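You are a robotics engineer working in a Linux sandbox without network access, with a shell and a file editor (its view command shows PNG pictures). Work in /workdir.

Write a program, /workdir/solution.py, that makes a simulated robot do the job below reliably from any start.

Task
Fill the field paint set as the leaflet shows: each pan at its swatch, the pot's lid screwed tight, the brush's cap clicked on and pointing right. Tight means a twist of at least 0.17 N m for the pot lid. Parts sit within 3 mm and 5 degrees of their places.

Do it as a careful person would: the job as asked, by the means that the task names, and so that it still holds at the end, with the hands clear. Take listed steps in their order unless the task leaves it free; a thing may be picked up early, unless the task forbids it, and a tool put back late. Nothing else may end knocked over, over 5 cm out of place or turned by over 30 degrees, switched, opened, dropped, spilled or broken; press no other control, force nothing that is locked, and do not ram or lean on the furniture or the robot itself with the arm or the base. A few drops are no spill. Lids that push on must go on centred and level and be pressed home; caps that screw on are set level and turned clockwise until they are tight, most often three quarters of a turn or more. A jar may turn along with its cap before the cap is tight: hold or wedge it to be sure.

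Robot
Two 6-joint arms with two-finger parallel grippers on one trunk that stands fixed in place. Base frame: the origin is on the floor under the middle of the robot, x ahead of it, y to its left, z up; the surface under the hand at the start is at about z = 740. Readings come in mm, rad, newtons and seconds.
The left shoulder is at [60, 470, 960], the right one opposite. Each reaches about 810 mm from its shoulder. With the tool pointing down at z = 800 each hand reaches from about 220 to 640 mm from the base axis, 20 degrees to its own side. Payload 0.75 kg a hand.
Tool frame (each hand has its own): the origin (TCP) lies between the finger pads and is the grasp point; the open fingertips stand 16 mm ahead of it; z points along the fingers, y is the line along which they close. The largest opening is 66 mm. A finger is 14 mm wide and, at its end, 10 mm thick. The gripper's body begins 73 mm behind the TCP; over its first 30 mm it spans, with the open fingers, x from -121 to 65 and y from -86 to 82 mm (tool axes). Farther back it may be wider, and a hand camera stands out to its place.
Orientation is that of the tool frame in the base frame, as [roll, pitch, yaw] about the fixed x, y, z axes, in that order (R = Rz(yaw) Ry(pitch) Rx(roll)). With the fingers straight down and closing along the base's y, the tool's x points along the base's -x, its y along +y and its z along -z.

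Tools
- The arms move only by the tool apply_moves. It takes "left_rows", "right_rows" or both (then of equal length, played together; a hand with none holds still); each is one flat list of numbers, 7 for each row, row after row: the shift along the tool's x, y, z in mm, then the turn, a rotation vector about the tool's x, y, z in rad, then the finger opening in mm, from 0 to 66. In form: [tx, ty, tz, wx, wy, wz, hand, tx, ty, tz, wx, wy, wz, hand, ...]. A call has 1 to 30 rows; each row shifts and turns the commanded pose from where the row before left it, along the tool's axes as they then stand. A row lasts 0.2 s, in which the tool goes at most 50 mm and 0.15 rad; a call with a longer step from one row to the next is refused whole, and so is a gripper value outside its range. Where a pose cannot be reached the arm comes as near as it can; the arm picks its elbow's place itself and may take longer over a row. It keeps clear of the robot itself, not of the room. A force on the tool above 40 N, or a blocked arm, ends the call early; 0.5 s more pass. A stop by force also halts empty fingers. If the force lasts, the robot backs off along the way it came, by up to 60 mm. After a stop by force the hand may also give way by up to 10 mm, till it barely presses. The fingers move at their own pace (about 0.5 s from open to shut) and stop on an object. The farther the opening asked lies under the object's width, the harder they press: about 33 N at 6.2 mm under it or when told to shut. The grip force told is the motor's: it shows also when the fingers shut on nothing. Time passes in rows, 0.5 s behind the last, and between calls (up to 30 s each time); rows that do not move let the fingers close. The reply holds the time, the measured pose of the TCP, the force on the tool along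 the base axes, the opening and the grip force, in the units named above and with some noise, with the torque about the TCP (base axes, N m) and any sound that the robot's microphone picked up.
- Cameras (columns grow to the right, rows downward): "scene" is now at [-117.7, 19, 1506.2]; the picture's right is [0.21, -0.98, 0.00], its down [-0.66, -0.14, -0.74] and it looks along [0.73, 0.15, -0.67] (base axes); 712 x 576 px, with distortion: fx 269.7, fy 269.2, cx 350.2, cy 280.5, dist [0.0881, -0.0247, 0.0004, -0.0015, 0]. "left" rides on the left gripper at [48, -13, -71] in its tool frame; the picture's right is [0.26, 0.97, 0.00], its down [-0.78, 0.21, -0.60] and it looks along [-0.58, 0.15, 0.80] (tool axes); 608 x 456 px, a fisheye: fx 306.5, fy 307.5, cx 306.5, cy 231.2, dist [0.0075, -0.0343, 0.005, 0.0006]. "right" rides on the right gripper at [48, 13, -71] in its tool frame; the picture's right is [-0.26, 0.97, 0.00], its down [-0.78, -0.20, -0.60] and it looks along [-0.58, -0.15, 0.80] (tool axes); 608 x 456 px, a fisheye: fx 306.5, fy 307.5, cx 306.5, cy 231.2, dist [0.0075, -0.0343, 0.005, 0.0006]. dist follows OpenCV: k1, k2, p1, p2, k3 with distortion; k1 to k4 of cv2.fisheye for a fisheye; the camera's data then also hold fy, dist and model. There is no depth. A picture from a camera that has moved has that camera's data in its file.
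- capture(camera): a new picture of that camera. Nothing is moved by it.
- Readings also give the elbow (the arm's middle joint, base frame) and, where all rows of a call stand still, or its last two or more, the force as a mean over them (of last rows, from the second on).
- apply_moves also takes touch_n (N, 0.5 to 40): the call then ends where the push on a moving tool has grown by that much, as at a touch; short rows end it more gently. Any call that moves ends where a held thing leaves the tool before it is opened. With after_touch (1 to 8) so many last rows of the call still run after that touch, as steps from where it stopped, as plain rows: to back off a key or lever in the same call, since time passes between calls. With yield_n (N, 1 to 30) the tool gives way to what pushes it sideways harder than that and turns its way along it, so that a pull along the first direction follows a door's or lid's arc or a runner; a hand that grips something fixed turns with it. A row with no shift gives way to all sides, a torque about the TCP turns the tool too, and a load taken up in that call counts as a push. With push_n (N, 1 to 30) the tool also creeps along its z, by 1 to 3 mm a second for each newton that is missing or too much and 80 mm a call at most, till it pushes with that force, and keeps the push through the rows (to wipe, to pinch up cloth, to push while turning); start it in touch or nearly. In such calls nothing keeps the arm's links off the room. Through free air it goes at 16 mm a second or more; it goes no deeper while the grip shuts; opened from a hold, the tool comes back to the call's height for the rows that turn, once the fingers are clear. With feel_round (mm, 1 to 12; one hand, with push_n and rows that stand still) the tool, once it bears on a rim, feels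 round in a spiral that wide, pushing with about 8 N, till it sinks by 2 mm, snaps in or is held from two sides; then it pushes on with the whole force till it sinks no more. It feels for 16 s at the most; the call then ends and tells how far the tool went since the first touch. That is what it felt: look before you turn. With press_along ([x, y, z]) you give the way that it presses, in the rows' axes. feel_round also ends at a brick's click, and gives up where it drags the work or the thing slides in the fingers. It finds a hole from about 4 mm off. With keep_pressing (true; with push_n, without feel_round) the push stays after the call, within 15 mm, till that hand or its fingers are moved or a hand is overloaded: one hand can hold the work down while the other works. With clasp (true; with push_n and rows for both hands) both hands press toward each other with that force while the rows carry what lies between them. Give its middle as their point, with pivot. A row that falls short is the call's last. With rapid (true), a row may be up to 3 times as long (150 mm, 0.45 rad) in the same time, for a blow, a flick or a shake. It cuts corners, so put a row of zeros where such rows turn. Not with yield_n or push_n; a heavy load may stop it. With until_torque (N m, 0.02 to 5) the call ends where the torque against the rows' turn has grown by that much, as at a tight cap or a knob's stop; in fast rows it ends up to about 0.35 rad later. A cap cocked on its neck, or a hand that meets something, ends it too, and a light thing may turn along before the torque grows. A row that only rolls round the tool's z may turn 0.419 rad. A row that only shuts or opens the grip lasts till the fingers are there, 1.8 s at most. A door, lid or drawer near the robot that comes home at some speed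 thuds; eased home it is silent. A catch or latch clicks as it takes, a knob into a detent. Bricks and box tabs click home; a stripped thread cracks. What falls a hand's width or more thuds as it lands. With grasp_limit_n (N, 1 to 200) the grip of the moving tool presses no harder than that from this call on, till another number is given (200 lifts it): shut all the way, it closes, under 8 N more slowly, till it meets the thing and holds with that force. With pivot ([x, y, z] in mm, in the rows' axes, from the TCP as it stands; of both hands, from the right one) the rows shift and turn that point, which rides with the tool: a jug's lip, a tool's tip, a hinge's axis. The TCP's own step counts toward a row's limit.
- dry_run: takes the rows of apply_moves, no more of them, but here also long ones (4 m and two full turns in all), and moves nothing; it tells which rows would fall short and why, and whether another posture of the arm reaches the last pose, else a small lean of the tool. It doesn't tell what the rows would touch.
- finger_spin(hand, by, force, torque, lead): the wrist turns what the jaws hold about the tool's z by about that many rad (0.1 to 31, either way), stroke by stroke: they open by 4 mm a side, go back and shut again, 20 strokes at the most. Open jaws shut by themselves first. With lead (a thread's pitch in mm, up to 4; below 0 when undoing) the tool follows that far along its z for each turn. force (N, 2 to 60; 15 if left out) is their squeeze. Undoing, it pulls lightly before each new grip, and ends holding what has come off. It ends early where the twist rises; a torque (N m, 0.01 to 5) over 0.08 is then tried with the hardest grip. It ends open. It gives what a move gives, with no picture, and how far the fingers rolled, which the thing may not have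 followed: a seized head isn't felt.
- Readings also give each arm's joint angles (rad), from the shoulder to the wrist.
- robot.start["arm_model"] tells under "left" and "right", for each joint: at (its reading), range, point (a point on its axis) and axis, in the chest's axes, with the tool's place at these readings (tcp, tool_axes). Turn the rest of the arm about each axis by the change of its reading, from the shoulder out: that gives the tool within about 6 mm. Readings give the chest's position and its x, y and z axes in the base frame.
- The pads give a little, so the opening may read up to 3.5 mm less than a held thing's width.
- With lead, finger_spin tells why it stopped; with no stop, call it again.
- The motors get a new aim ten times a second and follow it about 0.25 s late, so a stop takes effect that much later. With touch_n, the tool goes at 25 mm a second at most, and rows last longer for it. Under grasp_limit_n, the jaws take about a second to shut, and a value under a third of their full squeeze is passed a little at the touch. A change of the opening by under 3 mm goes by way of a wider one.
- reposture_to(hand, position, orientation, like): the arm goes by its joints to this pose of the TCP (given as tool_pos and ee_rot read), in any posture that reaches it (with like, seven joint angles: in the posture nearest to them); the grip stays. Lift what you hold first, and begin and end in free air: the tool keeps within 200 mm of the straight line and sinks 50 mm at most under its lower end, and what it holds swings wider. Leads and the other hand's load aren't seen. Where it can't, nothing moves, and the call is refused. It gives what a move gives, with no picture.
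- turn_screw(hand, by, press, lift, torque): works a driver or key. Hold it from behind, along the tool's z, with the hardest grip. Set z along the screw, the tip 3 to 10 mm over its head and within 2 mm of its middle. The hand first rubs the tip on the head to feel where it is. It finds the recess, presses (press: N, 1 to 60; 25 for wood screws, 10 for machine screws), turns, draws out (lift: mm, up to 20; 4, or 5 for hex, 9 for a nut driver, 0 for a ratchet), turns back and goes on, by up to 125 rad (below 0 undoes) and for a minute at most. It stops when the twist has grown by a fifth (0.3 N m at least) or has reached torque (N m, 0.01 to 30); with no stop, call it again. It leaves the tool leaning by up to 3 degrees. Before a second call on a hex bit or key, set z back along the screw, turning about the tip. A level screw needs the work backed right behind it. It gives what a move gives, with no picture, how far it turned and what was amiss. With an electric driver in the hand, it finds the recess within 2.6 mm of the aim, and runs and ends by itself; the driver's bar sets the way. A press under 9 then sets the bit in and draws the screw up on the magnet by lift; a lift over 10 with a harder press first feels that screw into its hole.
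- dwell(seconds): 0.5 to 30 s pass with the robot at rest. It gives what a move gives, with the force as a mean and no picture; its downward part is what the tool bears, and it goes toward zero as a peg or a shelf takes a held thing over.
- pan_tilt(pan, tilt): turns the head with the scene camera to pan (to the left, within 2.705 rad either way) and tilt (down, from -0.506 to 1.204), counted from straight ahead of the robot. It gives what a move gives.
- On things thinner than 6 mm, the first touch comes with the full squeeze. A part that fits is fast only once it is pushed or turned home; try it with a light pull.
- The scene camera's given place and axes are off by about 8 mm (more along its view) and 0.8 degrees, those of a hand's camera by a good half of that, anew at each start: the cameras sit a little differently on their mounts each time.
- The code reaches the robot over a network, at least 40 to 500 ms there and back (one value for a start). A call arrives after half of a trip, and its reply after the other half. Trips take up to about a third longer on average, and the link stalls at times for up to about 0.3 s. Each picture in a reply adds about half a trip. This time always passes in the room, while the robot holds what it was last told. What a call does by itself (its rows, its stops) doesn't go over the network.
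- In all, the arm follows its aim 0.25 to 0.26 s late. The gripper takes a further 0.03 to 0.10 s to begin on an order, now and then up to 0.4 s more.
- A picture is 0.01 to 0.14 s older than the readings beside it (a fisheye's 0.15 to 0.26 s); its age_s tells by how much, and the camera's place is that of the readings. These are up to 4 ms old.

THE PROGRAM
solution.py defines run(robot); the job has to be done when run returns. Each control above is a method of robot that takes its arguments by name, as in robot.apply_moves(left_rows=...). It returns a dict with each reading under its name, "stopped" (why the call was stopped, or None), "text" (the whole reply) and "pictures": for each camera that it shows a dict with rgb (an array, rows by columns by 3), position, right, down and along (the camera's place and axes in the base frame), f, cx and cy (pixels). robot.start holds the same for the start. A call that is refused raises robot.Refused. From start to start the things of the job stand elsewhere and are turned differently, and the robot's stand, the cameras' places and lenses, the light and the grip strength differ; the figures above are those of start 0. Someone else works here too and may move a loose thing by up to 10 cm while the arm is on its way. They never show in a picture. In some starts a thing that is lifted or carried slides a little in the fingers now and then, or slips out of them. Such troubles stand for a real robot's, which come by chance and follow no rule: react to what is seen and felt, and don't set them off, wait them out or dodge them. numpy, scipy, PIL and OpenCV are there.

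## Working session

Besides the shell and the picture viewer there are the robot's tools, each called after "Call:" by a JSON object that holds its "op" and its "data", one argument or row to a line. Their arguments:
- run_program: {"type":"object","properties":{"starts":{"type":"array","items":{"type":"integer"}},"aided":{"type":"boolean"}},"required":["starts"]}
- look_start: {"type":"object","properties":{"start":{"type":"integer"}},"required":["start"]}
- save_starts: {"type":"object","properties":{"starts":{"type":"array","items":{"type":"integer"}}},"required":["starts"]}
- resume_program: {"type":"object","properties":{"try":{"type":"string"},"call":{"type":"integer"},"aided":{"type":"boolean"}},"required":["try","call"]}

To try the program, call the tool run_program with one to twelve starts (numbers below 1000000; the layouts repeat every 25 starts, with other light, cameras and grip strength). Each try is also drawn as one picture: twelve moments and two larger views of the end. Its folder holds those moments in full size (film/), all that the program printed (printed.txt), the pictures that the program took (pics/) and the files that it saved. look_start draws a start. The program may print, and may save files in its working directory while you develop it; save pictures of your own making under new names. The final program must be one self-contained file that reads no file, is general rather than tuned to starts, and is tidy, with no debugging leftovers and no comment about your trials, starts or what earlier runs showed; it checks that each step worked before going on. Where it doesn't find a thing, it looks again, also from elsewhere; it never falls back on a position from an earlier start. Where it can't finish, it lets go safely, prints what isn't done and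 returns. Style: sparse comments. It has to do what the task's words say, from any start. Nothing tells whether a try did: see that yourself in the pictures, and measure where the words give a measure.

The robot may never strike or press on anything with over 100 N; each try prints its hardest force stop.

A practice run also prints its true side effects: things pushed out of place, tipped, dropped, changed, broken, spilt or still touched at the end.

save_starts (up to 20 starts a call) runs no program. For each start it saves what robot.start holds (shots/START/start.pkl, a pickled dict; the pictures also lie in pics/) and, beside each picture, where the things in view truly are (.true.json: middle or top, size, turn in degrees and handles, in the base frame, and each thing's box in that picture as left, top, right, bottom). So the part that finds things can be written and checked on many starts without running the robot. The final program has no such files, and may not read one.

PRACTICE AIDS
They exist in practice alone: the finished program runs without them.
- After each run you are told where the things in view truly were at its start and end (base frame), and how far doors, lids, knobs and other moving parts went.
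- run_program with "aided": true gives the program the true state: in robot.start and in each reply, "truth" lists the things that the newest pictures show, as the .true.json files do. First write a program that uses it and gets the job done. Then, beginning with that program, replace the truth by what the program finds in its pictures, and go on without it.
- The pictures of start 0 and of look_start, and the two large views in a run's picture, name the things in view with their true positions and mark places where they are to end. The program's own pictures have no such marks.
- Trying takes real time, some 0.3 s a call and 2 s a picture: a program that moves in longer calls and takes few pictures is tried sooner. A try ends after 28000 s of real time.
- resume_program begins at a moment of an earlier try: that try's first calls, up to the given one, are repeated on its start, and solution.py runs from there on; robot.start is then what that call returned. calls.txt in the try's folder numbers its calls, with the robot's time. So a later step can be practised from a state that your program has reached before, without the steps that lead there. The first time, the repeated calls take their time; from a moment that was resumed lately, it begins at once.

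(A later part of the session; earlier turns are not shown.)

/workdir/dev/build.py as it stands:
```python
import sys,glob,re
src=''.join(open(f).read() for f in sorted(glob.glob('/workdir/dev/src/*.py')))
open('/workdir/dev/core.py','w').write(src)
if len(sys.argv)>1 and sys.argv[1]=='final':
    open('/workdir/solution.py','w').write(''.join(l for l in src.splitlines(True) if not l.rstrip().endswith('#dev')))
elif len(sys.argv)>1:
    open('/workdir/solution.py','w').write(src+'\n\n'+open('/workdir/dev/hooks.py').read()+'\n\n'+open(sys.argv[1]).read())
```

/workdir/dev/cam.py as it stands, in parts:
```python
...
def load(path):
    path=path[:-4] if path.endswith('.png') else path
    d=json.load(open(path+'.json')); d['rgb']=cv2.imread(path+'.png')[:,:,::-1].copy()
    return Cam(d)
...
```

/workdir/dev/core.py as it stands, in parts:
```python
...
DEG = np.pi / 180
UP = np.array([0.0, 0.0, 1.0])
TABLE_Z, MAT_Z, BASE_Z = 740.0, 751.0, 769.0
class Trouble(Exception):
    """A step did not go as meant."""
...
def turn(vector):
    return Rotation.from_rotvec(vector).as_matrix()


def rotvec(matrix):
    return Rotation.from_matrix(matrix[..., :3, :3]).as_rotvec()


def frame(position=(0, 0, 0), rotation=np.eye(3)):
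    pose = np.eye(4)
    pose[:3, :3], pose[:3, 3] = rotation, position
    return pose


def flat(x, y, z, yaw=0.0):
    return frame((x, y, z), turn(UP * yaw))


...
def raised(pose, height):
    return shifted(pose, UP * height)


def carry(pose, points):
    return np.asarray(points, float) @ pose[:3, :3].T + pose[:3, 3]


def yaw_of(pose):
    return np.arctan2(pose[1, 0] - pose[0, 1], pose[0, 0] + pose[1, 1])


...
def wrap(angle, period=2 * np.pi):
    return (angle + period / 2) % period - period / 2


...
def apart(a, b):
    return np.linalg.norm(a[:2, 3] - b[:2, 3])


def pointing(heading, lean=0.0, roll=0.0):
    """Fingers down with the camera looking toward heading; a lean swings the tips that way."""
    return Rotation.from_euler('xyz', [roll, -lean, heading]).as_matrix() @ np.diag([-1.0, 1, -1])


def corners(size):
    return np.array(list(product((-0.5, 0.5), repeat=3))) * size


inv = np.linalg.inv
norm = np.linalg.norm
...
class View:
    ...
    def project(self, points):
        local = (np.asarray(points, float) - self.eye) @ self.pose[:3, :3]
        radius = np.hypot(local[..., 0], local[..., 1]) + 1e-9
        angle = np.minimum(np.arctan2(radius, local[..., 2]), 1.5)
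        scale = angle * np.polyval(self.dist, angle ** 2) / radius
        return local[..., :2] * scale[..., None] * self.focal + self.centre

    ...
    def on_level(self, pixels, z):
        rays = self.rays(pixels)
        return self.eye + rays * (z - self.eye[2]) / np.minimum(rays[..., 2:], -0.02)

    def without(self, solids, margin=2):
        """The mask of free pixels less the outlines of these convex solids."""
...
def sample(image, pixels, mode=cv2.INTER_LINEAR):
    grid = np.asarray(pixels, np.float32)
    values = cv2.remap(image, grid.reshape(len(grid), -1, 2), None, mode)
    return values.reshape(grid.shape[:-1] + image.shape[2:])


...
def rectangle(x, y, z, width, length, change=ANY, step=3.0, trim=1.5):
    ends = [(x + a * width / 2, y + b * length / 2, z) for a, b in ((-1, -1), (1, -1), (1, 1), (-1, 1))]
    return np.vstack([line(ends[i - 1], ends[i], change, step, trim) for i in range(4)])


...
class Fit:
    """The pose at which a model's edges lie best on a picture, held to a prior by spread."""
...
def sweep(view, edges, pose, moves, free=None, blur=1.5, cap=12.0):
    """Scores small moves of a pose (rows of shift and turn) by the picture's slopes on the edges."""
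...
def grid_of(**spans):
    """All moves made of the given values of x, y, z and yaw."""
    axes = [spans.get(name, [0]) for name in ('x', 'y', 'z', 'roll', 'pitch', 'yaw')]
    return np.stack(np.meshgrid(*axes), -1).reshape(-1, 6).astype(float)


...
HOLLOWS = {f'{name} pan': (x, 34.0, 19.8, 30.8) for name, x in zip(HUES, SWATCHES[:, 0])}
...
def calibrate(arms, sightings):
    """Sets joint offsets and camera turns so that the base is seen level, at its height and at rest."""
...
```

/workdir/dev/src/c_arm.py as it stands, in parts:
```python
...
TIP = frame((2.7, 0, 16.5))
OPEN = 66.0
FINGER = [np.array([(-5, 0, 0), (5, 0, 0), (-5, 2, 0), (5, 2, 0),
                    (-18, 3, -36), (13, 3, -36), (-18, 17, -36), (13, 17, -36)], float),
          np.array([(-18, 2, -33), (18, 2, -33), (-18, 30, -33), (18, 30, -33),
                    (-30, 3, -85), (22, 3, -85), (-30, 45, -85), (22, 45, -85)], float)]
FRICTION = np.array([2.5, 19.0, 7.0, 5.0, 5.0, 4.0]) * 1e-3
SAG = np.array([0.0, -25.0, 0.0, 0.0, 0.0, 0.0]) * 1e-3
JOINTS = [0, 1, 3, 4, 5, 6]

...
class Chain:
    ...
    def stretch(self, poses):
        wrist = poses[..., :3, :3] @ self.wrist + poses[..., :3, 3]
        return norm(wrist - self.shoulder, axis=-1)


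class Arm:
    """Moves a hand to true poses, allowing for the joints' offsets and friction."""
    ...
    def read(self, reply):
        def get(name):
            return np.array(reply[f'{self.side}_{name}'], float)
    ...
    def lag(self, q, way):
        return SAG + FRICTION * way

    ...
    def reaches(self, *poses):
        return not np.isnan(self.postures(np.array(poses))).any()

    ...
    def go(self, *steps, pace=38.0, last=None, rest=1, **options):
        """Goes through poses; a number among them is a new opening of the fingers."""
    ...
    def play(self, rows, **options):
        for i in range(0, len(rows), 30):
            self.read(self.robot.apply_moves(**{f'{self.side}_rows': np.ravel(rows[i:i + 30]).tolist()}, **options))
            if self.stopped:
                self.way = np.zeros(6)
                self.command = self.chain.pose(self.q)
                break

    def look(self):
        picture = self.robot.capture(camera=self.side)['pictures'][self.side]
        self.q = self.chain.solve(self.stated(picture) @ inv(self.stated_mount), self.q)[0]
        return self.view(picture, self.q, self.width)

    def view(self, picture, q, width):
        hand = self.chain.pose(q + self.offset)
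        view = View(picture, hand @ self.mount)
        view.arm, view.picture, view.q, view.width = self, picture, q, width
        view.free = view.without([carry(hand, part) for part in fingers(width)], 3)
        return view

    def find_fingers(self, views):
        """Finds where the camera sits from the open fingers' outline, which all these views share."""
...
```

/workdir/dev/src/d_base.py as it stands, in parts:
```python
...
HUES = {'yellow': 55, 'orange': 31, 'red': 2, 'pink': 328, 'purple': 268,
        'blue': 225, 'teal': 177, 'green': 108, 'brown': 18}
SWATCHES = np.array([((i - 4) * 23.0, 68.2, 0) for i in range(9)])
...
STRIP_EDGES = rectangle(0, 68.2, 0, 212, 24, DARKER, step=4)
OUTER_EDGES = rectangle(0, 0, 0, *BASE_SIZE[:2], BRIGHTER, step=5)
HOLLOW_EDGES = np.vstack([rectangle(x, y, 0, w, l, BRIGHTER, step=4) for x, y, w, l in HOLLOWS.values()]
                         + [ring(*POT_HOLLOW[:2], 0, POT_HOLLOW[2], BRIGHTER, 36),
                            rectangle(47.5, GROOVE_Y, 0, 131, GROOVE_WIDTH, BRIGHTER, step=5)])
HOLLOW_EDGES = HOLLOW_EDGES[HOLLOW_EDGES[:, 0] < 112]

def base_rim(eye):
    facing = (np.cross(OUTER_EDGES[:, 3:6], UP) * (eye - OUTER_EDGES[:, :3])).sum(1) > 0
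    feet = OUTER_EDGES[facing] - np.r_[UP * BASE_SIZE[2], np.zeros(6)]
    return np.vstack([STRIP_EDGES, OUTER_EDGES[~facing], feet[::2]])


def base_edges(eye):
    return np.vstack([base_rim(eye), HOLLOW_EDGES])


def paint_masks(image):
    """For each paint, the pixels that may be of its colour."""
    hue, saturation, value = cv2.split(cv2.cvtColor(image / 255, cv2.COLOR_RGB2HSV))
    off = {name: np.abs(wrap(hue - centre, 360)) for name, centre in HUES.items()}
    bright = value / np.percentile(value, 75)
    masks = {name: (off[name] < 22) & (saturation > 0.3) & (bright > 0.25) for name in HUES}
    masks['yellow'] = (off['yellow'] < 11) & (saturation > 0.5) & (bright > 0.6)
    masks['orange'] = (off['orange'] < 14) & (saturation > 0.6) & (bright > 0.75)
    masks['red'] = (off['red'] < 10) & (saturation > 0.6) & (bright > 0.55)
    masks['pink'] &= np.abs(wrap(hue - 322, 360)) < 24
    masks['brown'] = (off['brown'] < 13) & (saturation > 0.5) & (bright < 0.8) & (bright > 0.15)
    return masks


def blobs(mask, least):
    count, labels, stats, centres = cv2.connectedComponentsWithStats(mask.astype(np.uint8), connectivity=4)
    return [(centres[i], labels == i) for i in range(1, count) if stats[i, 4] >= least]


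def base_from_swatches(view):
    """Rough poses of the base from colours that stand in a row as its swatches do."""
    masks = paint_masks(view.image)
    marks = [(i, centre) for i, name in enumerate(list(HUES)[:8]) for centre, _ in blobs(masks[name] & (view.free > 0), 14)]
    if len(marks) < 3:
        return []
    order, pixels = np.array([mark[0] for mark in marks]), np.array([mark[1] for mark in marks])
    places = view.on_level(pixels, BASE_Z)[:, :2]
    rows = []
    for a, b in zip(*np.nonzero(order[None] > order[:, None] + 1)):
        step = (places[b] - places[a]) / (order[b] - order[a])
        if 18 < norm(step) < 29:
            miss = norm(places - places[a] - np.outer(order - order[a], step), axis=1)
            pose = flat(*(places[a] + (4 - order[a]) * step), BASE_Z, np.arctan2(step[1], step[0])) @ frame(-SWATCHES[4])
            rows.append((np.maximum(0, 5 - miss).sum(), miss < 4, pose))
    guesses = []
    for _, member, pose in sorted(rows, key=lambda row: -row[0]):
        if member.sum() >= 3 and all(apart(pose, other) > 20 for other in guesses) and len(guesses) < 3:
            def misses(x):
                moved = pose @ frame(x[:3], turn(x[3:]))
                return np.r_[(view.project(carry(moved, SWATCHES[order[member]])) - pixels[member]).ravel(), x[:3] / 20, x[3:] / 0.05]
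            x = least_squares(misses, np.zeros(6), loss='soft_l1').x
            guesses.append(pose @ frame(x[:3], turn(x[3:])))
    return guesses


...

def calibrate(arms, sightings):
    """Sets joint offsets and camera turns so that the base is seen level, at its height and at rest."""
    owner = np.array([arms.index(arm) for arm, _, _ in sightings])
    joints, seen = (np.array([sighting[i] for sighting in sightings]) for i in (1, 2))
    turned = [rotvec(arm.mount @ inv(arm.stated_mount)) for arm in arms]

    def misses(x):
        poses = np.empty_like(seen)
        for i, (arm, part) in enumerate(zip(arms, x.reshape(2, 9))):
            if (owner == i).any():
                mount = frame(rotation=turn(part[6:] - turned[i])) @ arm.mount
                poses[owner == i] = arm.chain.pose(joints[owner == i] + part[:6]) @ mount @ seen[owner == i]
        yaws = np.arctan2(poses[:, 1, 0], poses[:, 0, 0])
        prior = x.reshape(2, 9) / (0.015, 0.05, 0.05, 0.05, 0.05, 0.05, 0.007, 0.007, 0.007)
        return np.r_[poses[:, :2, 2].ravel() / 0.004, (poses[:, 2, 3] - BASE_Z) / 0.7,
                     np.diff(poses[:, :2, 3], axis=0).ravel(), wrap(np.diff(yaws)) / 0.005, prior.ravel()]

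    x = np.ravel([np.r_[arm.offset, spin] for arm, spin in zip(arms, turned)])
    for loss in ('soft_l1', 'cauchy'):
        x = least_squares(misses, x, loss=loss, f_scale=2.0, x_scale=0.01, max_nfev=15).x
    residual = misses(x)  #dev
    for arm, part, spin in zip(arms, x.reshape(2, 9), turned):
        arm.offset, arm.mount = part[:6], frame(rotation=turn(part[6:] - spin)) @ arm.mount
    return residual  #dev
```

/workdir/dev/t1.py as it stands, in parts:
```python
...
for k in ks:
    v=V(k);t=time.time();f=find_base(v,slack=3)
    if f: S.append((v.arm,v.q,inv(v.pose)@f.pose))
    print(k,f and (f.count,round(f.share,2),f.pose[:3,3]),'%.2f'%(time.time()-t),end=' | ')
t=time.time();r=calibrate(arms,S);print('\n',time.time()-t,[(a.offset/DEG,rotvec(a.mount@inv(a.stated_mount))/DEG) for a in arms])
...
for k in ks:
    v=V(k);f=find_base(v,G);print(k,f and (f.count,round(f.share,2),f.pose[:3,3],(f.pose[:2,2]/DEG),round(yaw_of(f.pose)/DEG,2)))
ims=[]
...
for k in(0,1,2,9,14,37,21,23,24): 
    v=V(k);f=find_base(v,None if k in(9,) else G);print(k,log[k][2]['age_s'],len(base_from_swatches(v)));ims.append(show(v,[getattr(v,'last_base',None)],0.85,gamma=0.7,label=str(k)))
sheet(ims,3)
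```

```bash
cd /workdir/dev; python3 - <<'E'
import re
p='src/d_base.py';s=open(p).read()
a=s.index('def base_rim');b=s.index('def paint_masks')
s=s[:a]+'''def base_edges(eye):
    facing = (np.cross(OUTER_EDGES[:, 3:6], UP) * (eye - OUTER_EDGES[:, :3])).sum(1) > 0
    return np.vstack([STRIP_EDGES, HOLLOW_EDGES, OUTER_EDGES[~facing]])


'''+s[b:]
a=s.index('def base_from_swatches');b=s.index('def calibrate')
s=s[:a]+'''def swatch_rows(view):
    """Colours that stand in a row as the swatches do: the base's rough pose, their order and pixels."""
    masks = paint_masks(view.image)
    marks = [(i, centre) for i, name in enumerate(list(HUES)[:8]) for centre, _ in blobs(masks[name] & (view.free > 0), 14)]
    if len(marks) < 3:
        return []
    order, pixels = np.array([mark[0] for mark in marks]), np.array([mark[1] for mark in marks])
    places = view.on_level(pixels, BASE_Z)[:, :2]
    rows, best = [], []
    for a, b in zip(*np.nonzero(order[None] > order[:, None] + 1)):
        step = (places[b] - places[a]) / (order[b] - order[a])
        if 18 < norm(step) < 29:
            miss = norm(places - places[a] - np.outer(order - order[a], step), axis=1)
            pose = flat(*(places[a] + (4 - order[a]) * step), BASE_Z, np.arctan2(step[1], step[0])) @ frame(-SWATCHES[4])
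            rows.append((np.maximum(0, 5 - miss).sum(), miss < 4, pose))
    for _, member, pose in sorted(rows, key=lambda row: -row[0]):
        if member.sum() >= 3 and all(apart(pose, other[0]) > 20 for other in best):
            best.append((pose, order[member], pixels[member]))
    return best[:2]


def base_from_swatches(view, rough, order, pixels, solids):
    """Fits the swatches, then the edges ever farther from them."""
    def misses(x):
        moved = rough @ frame(x[:3], turn(x[3:]))
        return np.r_[(view.project(carry(moved, SWATCHES[order])) - pixels).ravel(), x[:3] / 20, x[3:] / 0.03]

    x = least_squares(misses, np.zeros(6), loss='soft_l1').x
    pose = prior = rough @ frame(x[:3], turn(x[3:]))
    spread = (10, 10, 10, 0.04, 0.04, 0.05)
    free = view.without([carry(pose, points) for points in solids], 4)
    pose = Fit(view, lambda eye: STRIP_EDGES, prior, spread, (8, 5), free).pose
    for radius in (45, 60, 80, 110, 150):
        def nearby(eye):
            edges = base_edges(eye)
            return edges[norm(edges[:, None, :3] - SWATCHES[order], axis=2).min(1) < radius]
        pose = Fit(view, nearby, prior, spread, (5, 3), free, pose).pose
    return pose


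def swatches_agree(view, pose, free):
    pixels = view.project(carry(pose, SWATCHES[:8]))
    seen = sample(free, pixels, cv2.INTER_NEAREST) > 0
    hue = cv2.cvtColor(sample(view.image, pixels)[None] / 255, cv2.COLOR_RGB2HSV)[0, :, 0]
    right = np.abs(wrap(hue - list(HUES.values())[:8], 360)) < 25
    return right[seen].sum() >= 0.6 * seen.sum()


def fit_base(view, guess, solids, span):
    """The base's pose within span of a guess, or None. Solids, in the base's frame, hide parts of it."""
    free = view.without([carry(guess, points) for points in solids], 2)
    edges = base_edges(carry(inv(guess), view.eye))
    edges = edges[sample(free, view.project(carry(guess, edges[:, :3])), cv2.INTER_NEAREST) > 0]
    if len(edges) < 60:
        return None
    steps = np.linspace(-span, span, 13)
    moves = grid_of(x=steps, y=steps, yaw=steps[::2] / 200)
    move = moves[sweep(view, edges, guess, moves, free).argmax()]
    start = guess @ frame(move[:3], turn(move[3:]))
    free = view.without([carry(start, points) for points in solids], 2)
    fit = Fit(view, base_edges, start, (10, 10, 2, 0.01, 0.01, 0.05), (4, 4, 3, 2, 2), free)
    view.last_base = fit  #dev
    if fit.support > 60 and fit.share > 0.65 and swatches_agree(view, fit.pose, free):
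        return fit
    return None


def find_base(view, guess=None, solids=()):
    fit = None if guess is None else fit_base(view, guess, solids, 6.0)
    if fit is None or fit.share < 0.75:
        fits = [fit_base(view, base_from_swatches(view, *row, solids), solids, 1.0) for row in swatch_rows(view)]
        fit = max(filter(None, fits + [fit]), key=lambda f: f.support, default=None)
    return fit


'''+s[b:]
open(p,'w').write(s)
p='src/c_arm.py';s=open(p).read()
a=s.index('FINGER = [');b=s.index('FRICTION =')
s=s[:a]+'''FINGER = [np.array([(-5, 0, 0), (5, 0, 0), (-5, 2, 0), (5, 2, 0),
                    (-19, 3, -40), (13.5, 3, -40), (-19, 18, -40), (13.5, 18, -40)], float),
          np.array([(-18, 3, -38), (13, 3, -38), (-18, 24, -38), (14, 24, -38), (18, 30, -46),
                    (-30, 6, -85), (22, 6, -85), (-30, 45, -85), (22, 45, -85)], float)]
'''+s[b:]
open(p,'w').write(s)
E
python3 build.py; sed -i 's/,slack=3//; s/len(base_from_swatches(v))/len(swatch_rows(v))/; s/round(f.share,2)/float(round(f.share,2))/g; s/round(yaw_of(f.pose)\/DEG,2)/float(round(yaw_of(f.pose)\/DEG,2))/' t1.py; python3 t1.py | sed 's/array//g' | cut -c1-2500 | head -38
```

```text
left 1.0 [-0.53  1.5   0.25] [ 0.12  0.12 -0.01] 0.6413774490356445
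right 1.0 [-3.48 -3.39  2.38] [ 0.02  0.11 -0.07] 0.5351157188415527
0 (525, 0.94, ([401.03, -44.85, 802.06])) 0.28 | 1 (431, 0.94, ([387.38, -25.11, 781.62])) 0.27 | 2 (397, 0.95, ([386.  , -21.45, 776.08])) 0.24 | 3 (310, 0.92, ([388.91, -19.32, 776.39])) 0.23 | 4 (580, 0.97, ([380.09, -26.82, 772.91])) 0.35 | 5 (587, 0.99, ([379.32, -27.48, 771.62])) 0.31 | 6 (546, 0.96, ([388.53, -20.39, 776.45])) 0.31 | 7 None 0.29 | 8 (498, 0.97, ([392.64, -19.15, 778.46])) 0.29 | 9 (522, 0.92, ([386.  , -17.53, 772.65])) 0.28 | 10 (440, 0.92, ([383.84, -15.16, 769.18])) 0.24 | 11 (512, 0.93, ([382.3 , -13.98, 766.96])) 0.28 | 12 (313, 0.98, ([387.45, -16.9 , 773.99])) 0.23 | 13 (494, 0.96, ([381.26, -19.35, 768.76])) 0.28 | 14 (398, 1.0, ([383.43, -20.91, 774.46])) 0.24 | 15 None 0.05 | 27 (624, 0.99, ([391.79,  -0.46, 767.37])) 0.33 | 28 (484, 0.99, ([388.63,  -5.43, 765.8 ])) 0.25 | 29 (440, 0.98, ([388.46,  -5.08, 767.87])) 0.24 | 30 (351, 0.96, ([387.39,  -4.76, 768.51])) 0.42 | 31 (602, 0.99, ([389.07,  -2.8 , 767.6 ])) 0.30 | 32 (601, 0.99, ([388.98,  -2.68, 767.18])) 0.31 | 33 (559, 0.98, ([387.72,  -4.95, 767.87])) 0.28 | 34 (500, 0.96, ([386.6 ,  -5.9 , 767.98])) 0.26 | 35 (532, 0.98, ([388.17,  -5.94, 767.8 ])) 0.27 | 36 (520, 0.99, ([387.15,  -3.99, 768.57])) 0.27 | 37 None 0.24 | 38 (499, 0.98, ([386.94,  -2.68, 769.24])) 0.28 | 39 (367, 0.98, ([387.86,  -4.83, 768.65])) 0.24 | 40 (504, 0.93, ([388.14,  -3.7 , 767.73])) 0.41 | 41 (458, 0.98, ([388.36,  -3.62, 769.43])) 0.26 | 42 None 0.05 | 
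 0.613908052444458 [(([ 1.27,  0.23, -0.28, -4.54,  2.56, -0.02]), ([-0.18, -0.21,  0.01])), (([ 0.19, -0.18,  0.02,  0.39,  1.81,  0.69]), ([ 0.07, -0.34,  0.02]))]
0 (526, 0.94, ([400.78, -24.62, 792.9 ]), ([-2.92,  2.89]), -90.85)
1 (431, 0.94, ([383.58,  -7.15, 772.39]), ([-0.38,  0.38]), -89.93)
2 (402, 0.96, ([382.59,  -6.67, 768.97]), ([ 0.04, -0.01]), -89.83)
3 (311, 0.92, ([383.15,  -7.37, 768.76]), ([-0.08, -0.05]), -89.75)
4 (580, 0.97, ([382.45,  -7.14, 768.55]), ([ 0.06, -0.02]), -89.9)
5 (587, 0.99, ([382.56,  -7.86, 769.01]), ([-0.12, -0.08]), -89.9)
6 (547, 0.96, ([382.24,  -8.17, 768.99]), ([-0.03,  0.01]), -89.88)
7 (517, 0.9, ([382.62,  -8.18, 768.83]), ([-0.03,  0.  ]), -89.88)
8 (498, 0.97, ([381.9 ,  -8.55, 769.15]), ([0.09, 0.04]), -89.99)
9 (521, 0.91, ([381.92,  -8.12, 768.83]), ([-0.02, -0.04]), -89.83)
10 (440, 0.92, ([382.03,  -8.14, 769.04]), ([-0.  , -0.02]), -89.78)
11 (512, 0.94, ([382.4 ,  -7.63, 769.18]), ([-0.04, -0.02]), -89.74)
12 (313, 0.98, ([382.9 ,  -6.82, 768.73]), ([ 0.04, -0.03]), -89.8)
13 (494, 0.96, ([382.41,  -6.92, 768.75]), ([ 0.13, -0.06]), -89.76)
14 (399, 1.0, ([382.24,  -6.23, 769.22]), ([-0.02,  0.03]), -89.75)
15 None
27 (626, 0.99, ([382.19,  -6.45, 769.8 ]), ([-0.14, -0.17]), -89.71)
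28 (485, 0.99, ([380.42,  -9.  , 768.15]), ([0.09, 0.05]), -89.71)
29 (441, 0.98, ([381.5 ,  -8.39, 769.1 ]), ([ 0.03, -0.03]), -89.75)
30 (353, 0.97, ([381.24,  -7.97, 769.01]), ([-0.08, -0.03]), -89.78)
31 (602, 0.99, ([380.43,  -7.84, 768.92]), ([0.02, 0.  ]), -89.71)
32 (601, 0.99, ([380.02,  -7.72, 768.9 ]), ([-0.04,  0.03]), -89.76)
33 (559, 0.98, ([380.4 ,  -7.46, 769.3 ]), ([-0.02,  0.07]), -89.8)
34 (500, 0.96, ([380.1 ,  -7.57, 769.25]), ([-0.07,  0.06]), -89.81)
35 (533, 0.98, ([380.09,  -7.33, 769.4 ]), ([0.03, 0.03]), -89.8)
36 (520, 0.99, ([380.15,  -7.52, 768.92]), ([-0.01,  0.07]), -89.81)
37 (393, 0.96, ([380.11,  -7.71, 769.07]), ([-0.05,  0.02]), -89.77)
38 (499, 0.98, ([380.72,  -7.92, 768.87]), ([-0.12,  0.06]), -89.82)
39 (370, 0.98, ([381.82,  -8.64, 768.75]), ([-0.01, -0.  ]), -89.78)
40 (504, 0.93, ([381.23,  -8.76, 768.74]), ([ 0.07, -0.04]), -89.76)
41 (459, 0.98, ([381.17,  -9.21, 768.82]), ([-0.02, -0.05]), -89.78)
42 None
0 0.186 1
1 0.16 1
```

View /workdir/dev/img/a.png

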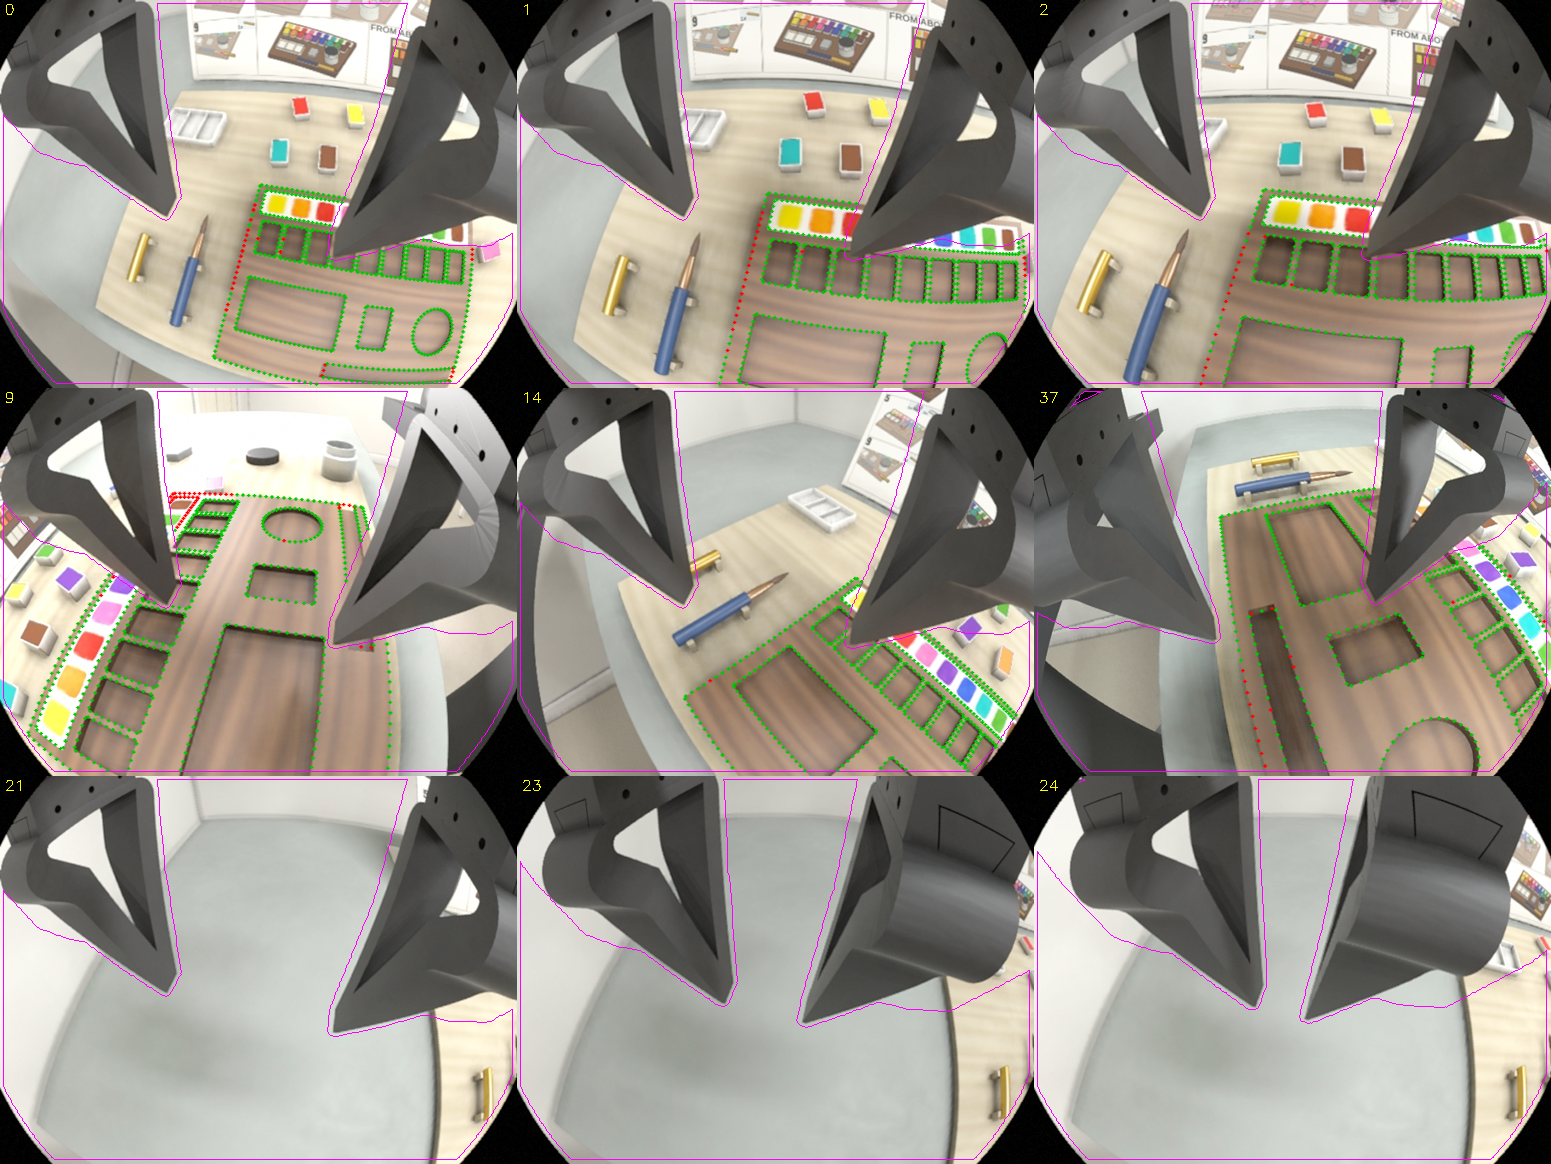

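```bash
cd /workdir/dev; df -h /workdir | tail -1; cat > hooks.py <<'E'
import pickle as _pickle, time as _time, traceback as _traceback
np.set_printoptions(precision=2, suppress=True, linewidth=200)
LOG = {'calls': [], 'notes': []}
_t0 = _time.time()
_out = None


def say(*a):
    global _out
    if _out is None:
        _out = open('log.txt', 'w')
    print('%3d %4.0fs' % (len(LOG['calls']), _time.time() - _t0), *[('%.2f' % v if isinstance(v, float) else v) for v in a], file=_out, flush=True)


class Spy:
    def __init__(self, robot):
        self.robot, self.start, self.Refused = robot, robot.start, robot.Refused
        LOG['start'] = self.light(robot.start)

    @staticmethod
    def light(r):
        r = dict(r)
        r['pictures'] = {k: {a: b for a, b in p.items() if a != 'rgb'} for k, p in (r.get('pictures') or {}).items()}
        return r

    def __getattr__(self, name):
        def call(**kw):
            t = _time.time()
            try:
                r = getattr(self.robot, name)(**kw)
            except self.Refused as e:
                say('REFUSED', name, e)
                raise
            LOG['calls'].append((name, kw, self.light(r), _time.time() - t))
            if r.get('stopped'):
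                say('STOPPED', name, r['stopped'])
            return r
        return call


def note(kind, **kw):
    LOG['notes'].append((len(LOG['calls']), kind, kw))


def _arm_note(self, kind, **kw):
    note(kind, side=self.side, q=self.q.copy(), way=self.way.copy(), command=self.command.copy(), offset=self.offset.copy(), force=self.force, **kw)


Arm.note = _arm_note
_look = Arm.look


def _logged_look(self):
    v = _look(self)
    v.call = len(LOG['calls'])
    note('view', side=self.side, q=self.q.copy(), width=self.width, offset=self.offset.copy(), mount=self.mount.copy())
    return v


Arm.look = _logged_look


def logged(f):
    def run(robot):
        try:
            f(Spy(robot))
        except Exception:
            say(_traceback.format_exc())
            print(_traceback.format_exc()[-600:])
        finally:
            say('end')
            _pickle.dump(LOG, open('log.pkl', 'wb'))
    return run
E
cat >> draw.py <<'E'
import pickle,glob
class Run:
    def __init__(s,name):
        s.dir=sorted(glob.glob(f'/workdir/runs/{name}*'))[0];s.log=pickle.load(open(s.dir+'/log.pkl','rb'));s.start=s.log['start']
        s.arms={h:Arm(s,h) for h in('left','right')}
        s.views={n:kw for n,k,kw in s.log['notes'] if k=='view'}
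    def notes(s,kind): return [(n,kw) for n,k,kw in s.log['notes'] if k==kind]
    def view(s,n,final=False):
        kw=s.views[n];a=s.arms[kw['side']];src=[k for k in s.views.values() if k['side']==kw['side']][-1] if final else kw
        a.offset,a.mount=src['offset'],src['mount']
        pic=dict(s.log['calls'][n-1][2]['pictures'][kw['side']]);pic['rgb']=cv2.imread(f"{s.dir}/pics/{n:03d}_{kw['side']}.png")[:,:,::-1]
        v=a.view(pic,kw['q'],kw['width']);v.hand=v.pose@inv(a.mount);v.call=n;return v
E
cat > src/e_things.py <<'E'


# ---------------------------------------------------------------- the loose things

class Pan:
    size = np.array([19.0, 30.0, 13.0])
    paint = (16.6, 27.6)

    def __init__(self, colour):
        self.name, self.colour, self.pose = f'{colour} pan', colour, None

    def fit(self, view, guess, spread, reaches=(5, 3, 2, 2), free=None):
        middle = view.project(carry(guess, grid_of(x=(-3, 0, 3), y=(-6, 0, 6), z=(6.5,))[:, :3]))
        lack = 255 - np.median(sample(view.image, middle), 0) + 1
        edges = rectangle(0, 0, 6.5, *self.paint, lack / lack.sum(), step=1.5)
        return Fit(view, lambda eye: edges, guess, spread, reaches, free, faint=12)

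    def guesses(self, view, masks):
        for _, blob in blobs(masks[self.colour] & (view.free > 0), 25):
            outline = max(cv2.findContours(blob.astype(np.uint8), cv2.RETR_EXTERNAL, cv2.CHAIN_APPROX_NONE)[0], key=len)
            points = view.on_level(outline[:, 0], MAT_Z + 13)
            centre, sides, angle = cv2.minAreaRect(points[:, :2].astype(np.float32))
            if 11 < min(sides) < 22 and 22 < max(sides) < 35:
                yield flat(*centre, MAT_Z + 6.5, (angle + 90 * (sides[0] > sides[1])) * DEG)
E
python3 - <<'E'
p='/workdir/dev/src/c_arm.py';s=open(p).read()
s=s.replace('''    def look(self):
''','''    def viewpoint(self, point, distance, swing=0.0, lean=0.0, roll=0.0):
        """A pose in reach, as near to the one asked as may be, that has the point in clear view."""
        out = point - self.chain.shoulder
        heading = np.arctan2(out[1], out[0])
        sight = self.mount[:3, 3] * (1, 0, 1) + distance * SIGHT
        for more, share in product(np.arange(0, 56, 4) * DEG, (1, 0.6, 0.3)):
            rotation = pointing(heading + swing * share, lean + more, roll)
            pose = frame(point - rotation @ sight, rotation)
            if self.chain.stretch(pose) < self.chain.reach - 20 and self.reaches(pose):
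                return pose
        raise Trouble(f'the {self.side} hand cannot look at {point.round()}')

    def look(self):
''')
s=s.replace("JOINTS = [0","SIGHT = np.array([-np.sin(18 * DEG), 0, np.cos(18 * DEG)])\nJOINTS = [0")
open(p,'w').write(s)
E
cat > x1.py <<'E'
def setup(robot):
    arms=[Arm(robot,h) for h in('left','right')]
    park={a.side:frame((300,s*420,930),pointing(0)) for a,s in zip(arms,(1,-1))}
    for a in arms:
        a.go(park[a.side]); t=a.chain.pose(a.q)@inv(TIP)
    for a in arms:
        t=park[a.side]@inv(TIP)
        a.read(robot.reposture_to(hand=a.side,position=t[:3,3].tolist(),orientation=Rotation.from_matrix(t[:3,:3]).as_euler('xyz').tolist()))
        say('believed cmd',a.command[:3,3],'q now',a.chain.pose(a.q)[:3,3]);a.command=park[a.side].copy();a.way[:]=0
    base=None;S=[];allv=[]
    for a,s in zip(arms,(1,-1)):
        V=[]
        for swing,lean,roll,d in((0,0,0,260),(50,10,10,210),(-50,15,-10,210),(0,25,0,170),(20,-5,-15,190)):
            p=np.array([370,0,BASE_Z]) if base is None else base[:3,3]
            a.go(a.viewpoint(p+(0,s*20,0),d,swing*s*DEG,lean*DEG,roll*s*DEG),rest=2);v=a.look();V.append(v)
            if base is None:
                f=find_base(v);base=f and f.pose
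        f=a.find_fingers(V);say('fingers',f.share,f.pose[:3,3])
        for v in V:
            v=a.view(v.picture,v.q,v.width);f=find_base(v,base)
            say('base',f and (f.count,round(float(f.share),2),f.pose[:3,3]))
            if f: S.append((a,v.q,inv(v.pose)@f.pose))
        r=calibrate(arms,S);say('calib',a.offset/DEG,np.abs(r).max())
        base=a.chain.pose(S[-1][1]+a.offset)@a.mount@S[-1][2];say('base',base[:3,3],yaw_of(base)/DEG)
        for p in((540,s*70,760),(500,s*250,760),(340,s*240,760)):
            a.go(a.viewpoint(np.array(p,float),230),rest=2);V.append(a.look())
        allv+=V
        a.go(park[a.side])
    pans=[Pan(c) for c in HUES]
    for v in allv:
        v=v.arm.view(v.picture,v.q,v.width);m=paint_masks(v.image)
        for p in pans:
            for g in p.guesses(v,m):
                f=p.fit(v,g,(3,3,1,.01,.01,.2));d=norm(v.eye-g[:3,3])
                if f.share>0.7 and g[0,3]<680 and (p.pose is None or d<p.d): p.pose,p.d=f.pose,d
    for p in pans: say(p.name,p.pose is not None and (p.pose[:3,3],yaw_of(p.pose)/DEG))
    return arms,park,flat(*base[:2,3],BASE_Z,yaw_of(base)),pans

def grips(lean,tip=-1.0):
    return [frame((0,0,tip),pointing(h,lean)) for h in(0,np.pi)]

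@logged
def run(robot):
    arms,park,base,pans=setup(robot)
    done=0;solids=[]
    for p in pans:
        if p.pose is None or done>=4: continue
        x,y=HOLLOWS[p.name][:2];plan=None
        for lean in (0,10,20,28,35):
            for a in arms:
                for g in grips(lean*DEG,-1+5*np.sin(lean*DEG)):
                    for flip in(0,np.pi):
                        slot=flat(x,y,1.5,flip);P=flat(*p.pose[:2,3],MAT_Z+6.5,yaw_of(p.pose))
                        if plan is None and a.reaches(P@g,raised(P@g,40),base@slot@g,raised(base@slot@g,40)): plan=(a,g,slot,lean)
        if plan is None: continue
        a,g,slot,lean=plan;say('----',p.name,a.side,lean)
        a.go(44,raised(P@g,90),raised(P@g,30),rest=2);v=a.look()
        G=list(p.guesses(v,paint_masks(v.image)))
        G=[q for q in G if apart(q,P)<15]
        if not G: say('lost');a.go(raised(P@g,90),park[a.side]);continue
        q=G[0]
        if abs(wrap(yaw_of(q)-yaw_of(P)))>1.6: q=q@flat(0,0,0,np.pi)
        f=p.fit(v,q,(3,3,1,.01,.01,.2));say('close',f.share,f.pose[:3,3],P[:3,3]);note('pan',pose=f.pose,colour=p.colour)
        P=flat(*f.pose[:2,3],MAT_Z+6.5,yaw_of(f.pose))
        a.go(P@g,pace=10,rest=2);say('at grasp',a.pose[:3,3]-(P@g)[:3,3],rotvec(a.pose@inv(P@g))/DEG,a.force)
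        v=a.look();f=p.fit(v,P,(3,3,1,.01,.01,.2));note('pan',pose=f.pose,colour=p.colour);say('again',f.share,f.pose[:3,3])
        a.go(23,rest=2);say('w',a.width,a.reply[a.side+'_gripper_force'],a.force)
        held=inv(a.pose)@f.pose;held[1,3]=0
        v=a.look();f=p.fit(v,a.pose@held,(2,.3,1,.02,.05,.05));note('pan',pose=f.pose,colour=p.colour);held=inv(a.pose)@f.pose;say('held',f.share,held[:3,3],rotvec(held@g)/DEG)
        T=base@slot
        a.go(raised(P@g,45),raised(T@inv(held),45),raised(T@inv(held),17),last=10,rest=2)
        for h in (8,):
            v=a.look();f=p.fit(v,a.pose@held,(2,.3,1,.02,.05,.05));note('pan',pose=f.pose,colour=p.colour);held=inv(a.pose)@f.pose;say('held',f.share,held[:3,3],rotvec(held@g)/DEG)
            b=find_base(v,base,solids+[carry(inv(base)@f.pose,corners(p.size))]);say('base',b and (b.count,b.share,b.pose[:3,3]))
            if b: base=b.pose
            T=base@slot;e=inv(T)@f.pose;say('rel',e[:3,3],rotvec(e)/DEG)
            a.go(raised(T@inv(held),h),pace=4,rest=2)
        v=a.look();f=p.fit(v,a.pose@held,(2,.3,1,.02,.05,.05));note('pan',pose=f.pose,colour=p.colour);held=inv(a.pose)@f.pose
        b=find_base(v,base,solids+[carry(inv(base)@f.pose,corners(p.size))])
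        if b: base=b.pose
        T=base@slot;e=inv(T)@f.pose;say('rel',e[:3,3],rotvec(e)/DEG,a.force)
        a.go(raised(T@inv(held),2),pace=3,rest=2);e=inv(T)@a.pose@held;say('down',e[:3,3],rotvec(e)/DEG,a.force)
        v=a.look();f=p.fit(v,a.pose@held,(2,.3,1,.02,.05,.05));note('pan',pose=f.pose,colour=p.colour)
        b=find_base(v,base,solids+[carry(inv(base)@f.pose,corners(p.size))])
        if b: base=b.pose
        T=base@slot;e=inv(T)@f.pose;say('rel',e[:3,3],rotvec(e)/DEG,a.force)
        if e[2,3]>3.5:
            down=(a.pose[:3,:3].T@-UP).tolist()
            a.play([[0.]*6+[a.opening]]*3,push_n=8,feel_round=3,press_along=down);say(a.reply['text']);e=inv(T)@a.pose@held;say('felt',e[:3,3],rotvec(e)/DEG,a.force)
            v=a.look();f=p.fit(v,a.pose@held,(2,.3,1,.02,.05,.05));note('pan',pose=f.pose,colour=p.colour)
            b=find_base(v,base,solids+[carry(inv(base)@f.pose,corners(p.size))])
            if b: base=b.pose
            T=base@slot;e=inv(T)@f.pose;say('rel',e[:3,3],rotvec(e)/DEG,a.force,base[:3,3])
            a.way[:]=0;a.command=a.chain.pose(a.q+a.lag(a.q,a.way))
        a.go(38,raised(a.pose,30),pace=15,rest=2);v=a.look();f=p.fit(v,T,(2,2,2,.1,.1,.1));note('pan',pose=f.pose,colour=p.colour)
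        solids.append(carry(slot,corners(p.size)));b=find_base(v,base,solids)
        if b: base=b.pose
        e=inv(base@slot)@f.pose;say('FINAL',f.share,e[:3,3],rotvec(e)/DEG)
        a.go(raised(a.pose,60),park[a.side]);done+=1
E
python3 build.py x1.py; cd ..; python3 -c "import solution"
```

```text
/dev/vda        252G  1.6G   80G   2% /
```

Call:
{"op": "run_program", "data": {
  "starts": [9]
}}

```text
start 9: the program ran to its end; ended at 240 s after 111 calls; force stops 1, the hardest at 40 N; side effects: none; picture: runs/010_start9/film.png
truly, at the start (base frame, mm): paint set base middle [340.0, -71.0, 760.0], turned -89.0 degrees; yellow full pan middle [535.0, -41.0, 757.0], turned -80.0 degrees; orange full pan middle [471.0, -108.0, 757.0], turned 92.0 degrees; red full pan middle [534.0, 11.0, 757.0], turned -103.0 degrees; pink full pan middle [472.0, -173.0, 757.0], turned -85.0 degrees; purple full pan middle [470.0, -69.0, 757.0], turned -103.0 degrees; blue full pan middle [512.0, -216.0, 757.0], turned -172.0 degrees; teal full pan middle [468.0, 35.0, 757.0], turned -80.0 degrees; green full pan middle [536.0, -93.0, 757.0], turned -85.0 degrees; brown full pan middle [469.0, -17.0, 757.0], turned -85.0 degrees; mixing plate middle [559.0, 171.0, 758.0], turned -38.0 degrees; grey eraser middle [479.0, -311.0, 758.0], turned 14.0 degrees; water pot middle [345.0, -275.0, 771.0], turned 45.0 degrees; pocket brush middle [325.0, 88.0, 765.0], turned -89.0 degrees; pot lid middle [409.0, -270.0, 757.0], turned -89.0 degrees; brush cap middle [318.0, 153.0, 765.0], turned -89.0 degrees
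truly, at the end (base frame, mm): paint set base middle [308.0, -48.0, 760.0], turned -88.0 degrees; yellow full pan middle [535.0, -41.0, 757.0], turned -80.0 degrees; orange full pan middle [340.0, 22.0, 770.0], turned -88.0 degrees; red full pan middle [541.0, 109.0, 757.0], turned -107.0 degrees; pink full pan middle [350.0, -21.0, 775.0], turned 95.0 degrees; purple full pan middle [342.0, -49.0, 773.0], turned 93.0 degrees; blue full pan middle [347.0, -66.0, 775.0], turned 97.0 degrees; teal full pan middle [468.0, 35.0, 757.0], turned -80.0 degrees; green full pan middle [536.0, -93.0, 757.0], turned -85.0 degrees; brown full pan middle [469.0, -17.0, 757.0], turned -85.0 degrees; mixing plate middle [559.0, 171.0, 758.0], turned -38.0 degrees; grey eraser middle [479.0, -310.0, 758.0], turned 14.0 degrees; water pot middle [345.0, -275.0, 771.0], turned 45.0 degrees; pocket brush middle [325.0, 88.0, 765.0], turned -89.0 degrees; pot lid middle [409.0, -270.0, 757.0], turned -89.0 degrees; brush cap middle [318.0, 153.0, 765.0], turned -89.0 degrees
```

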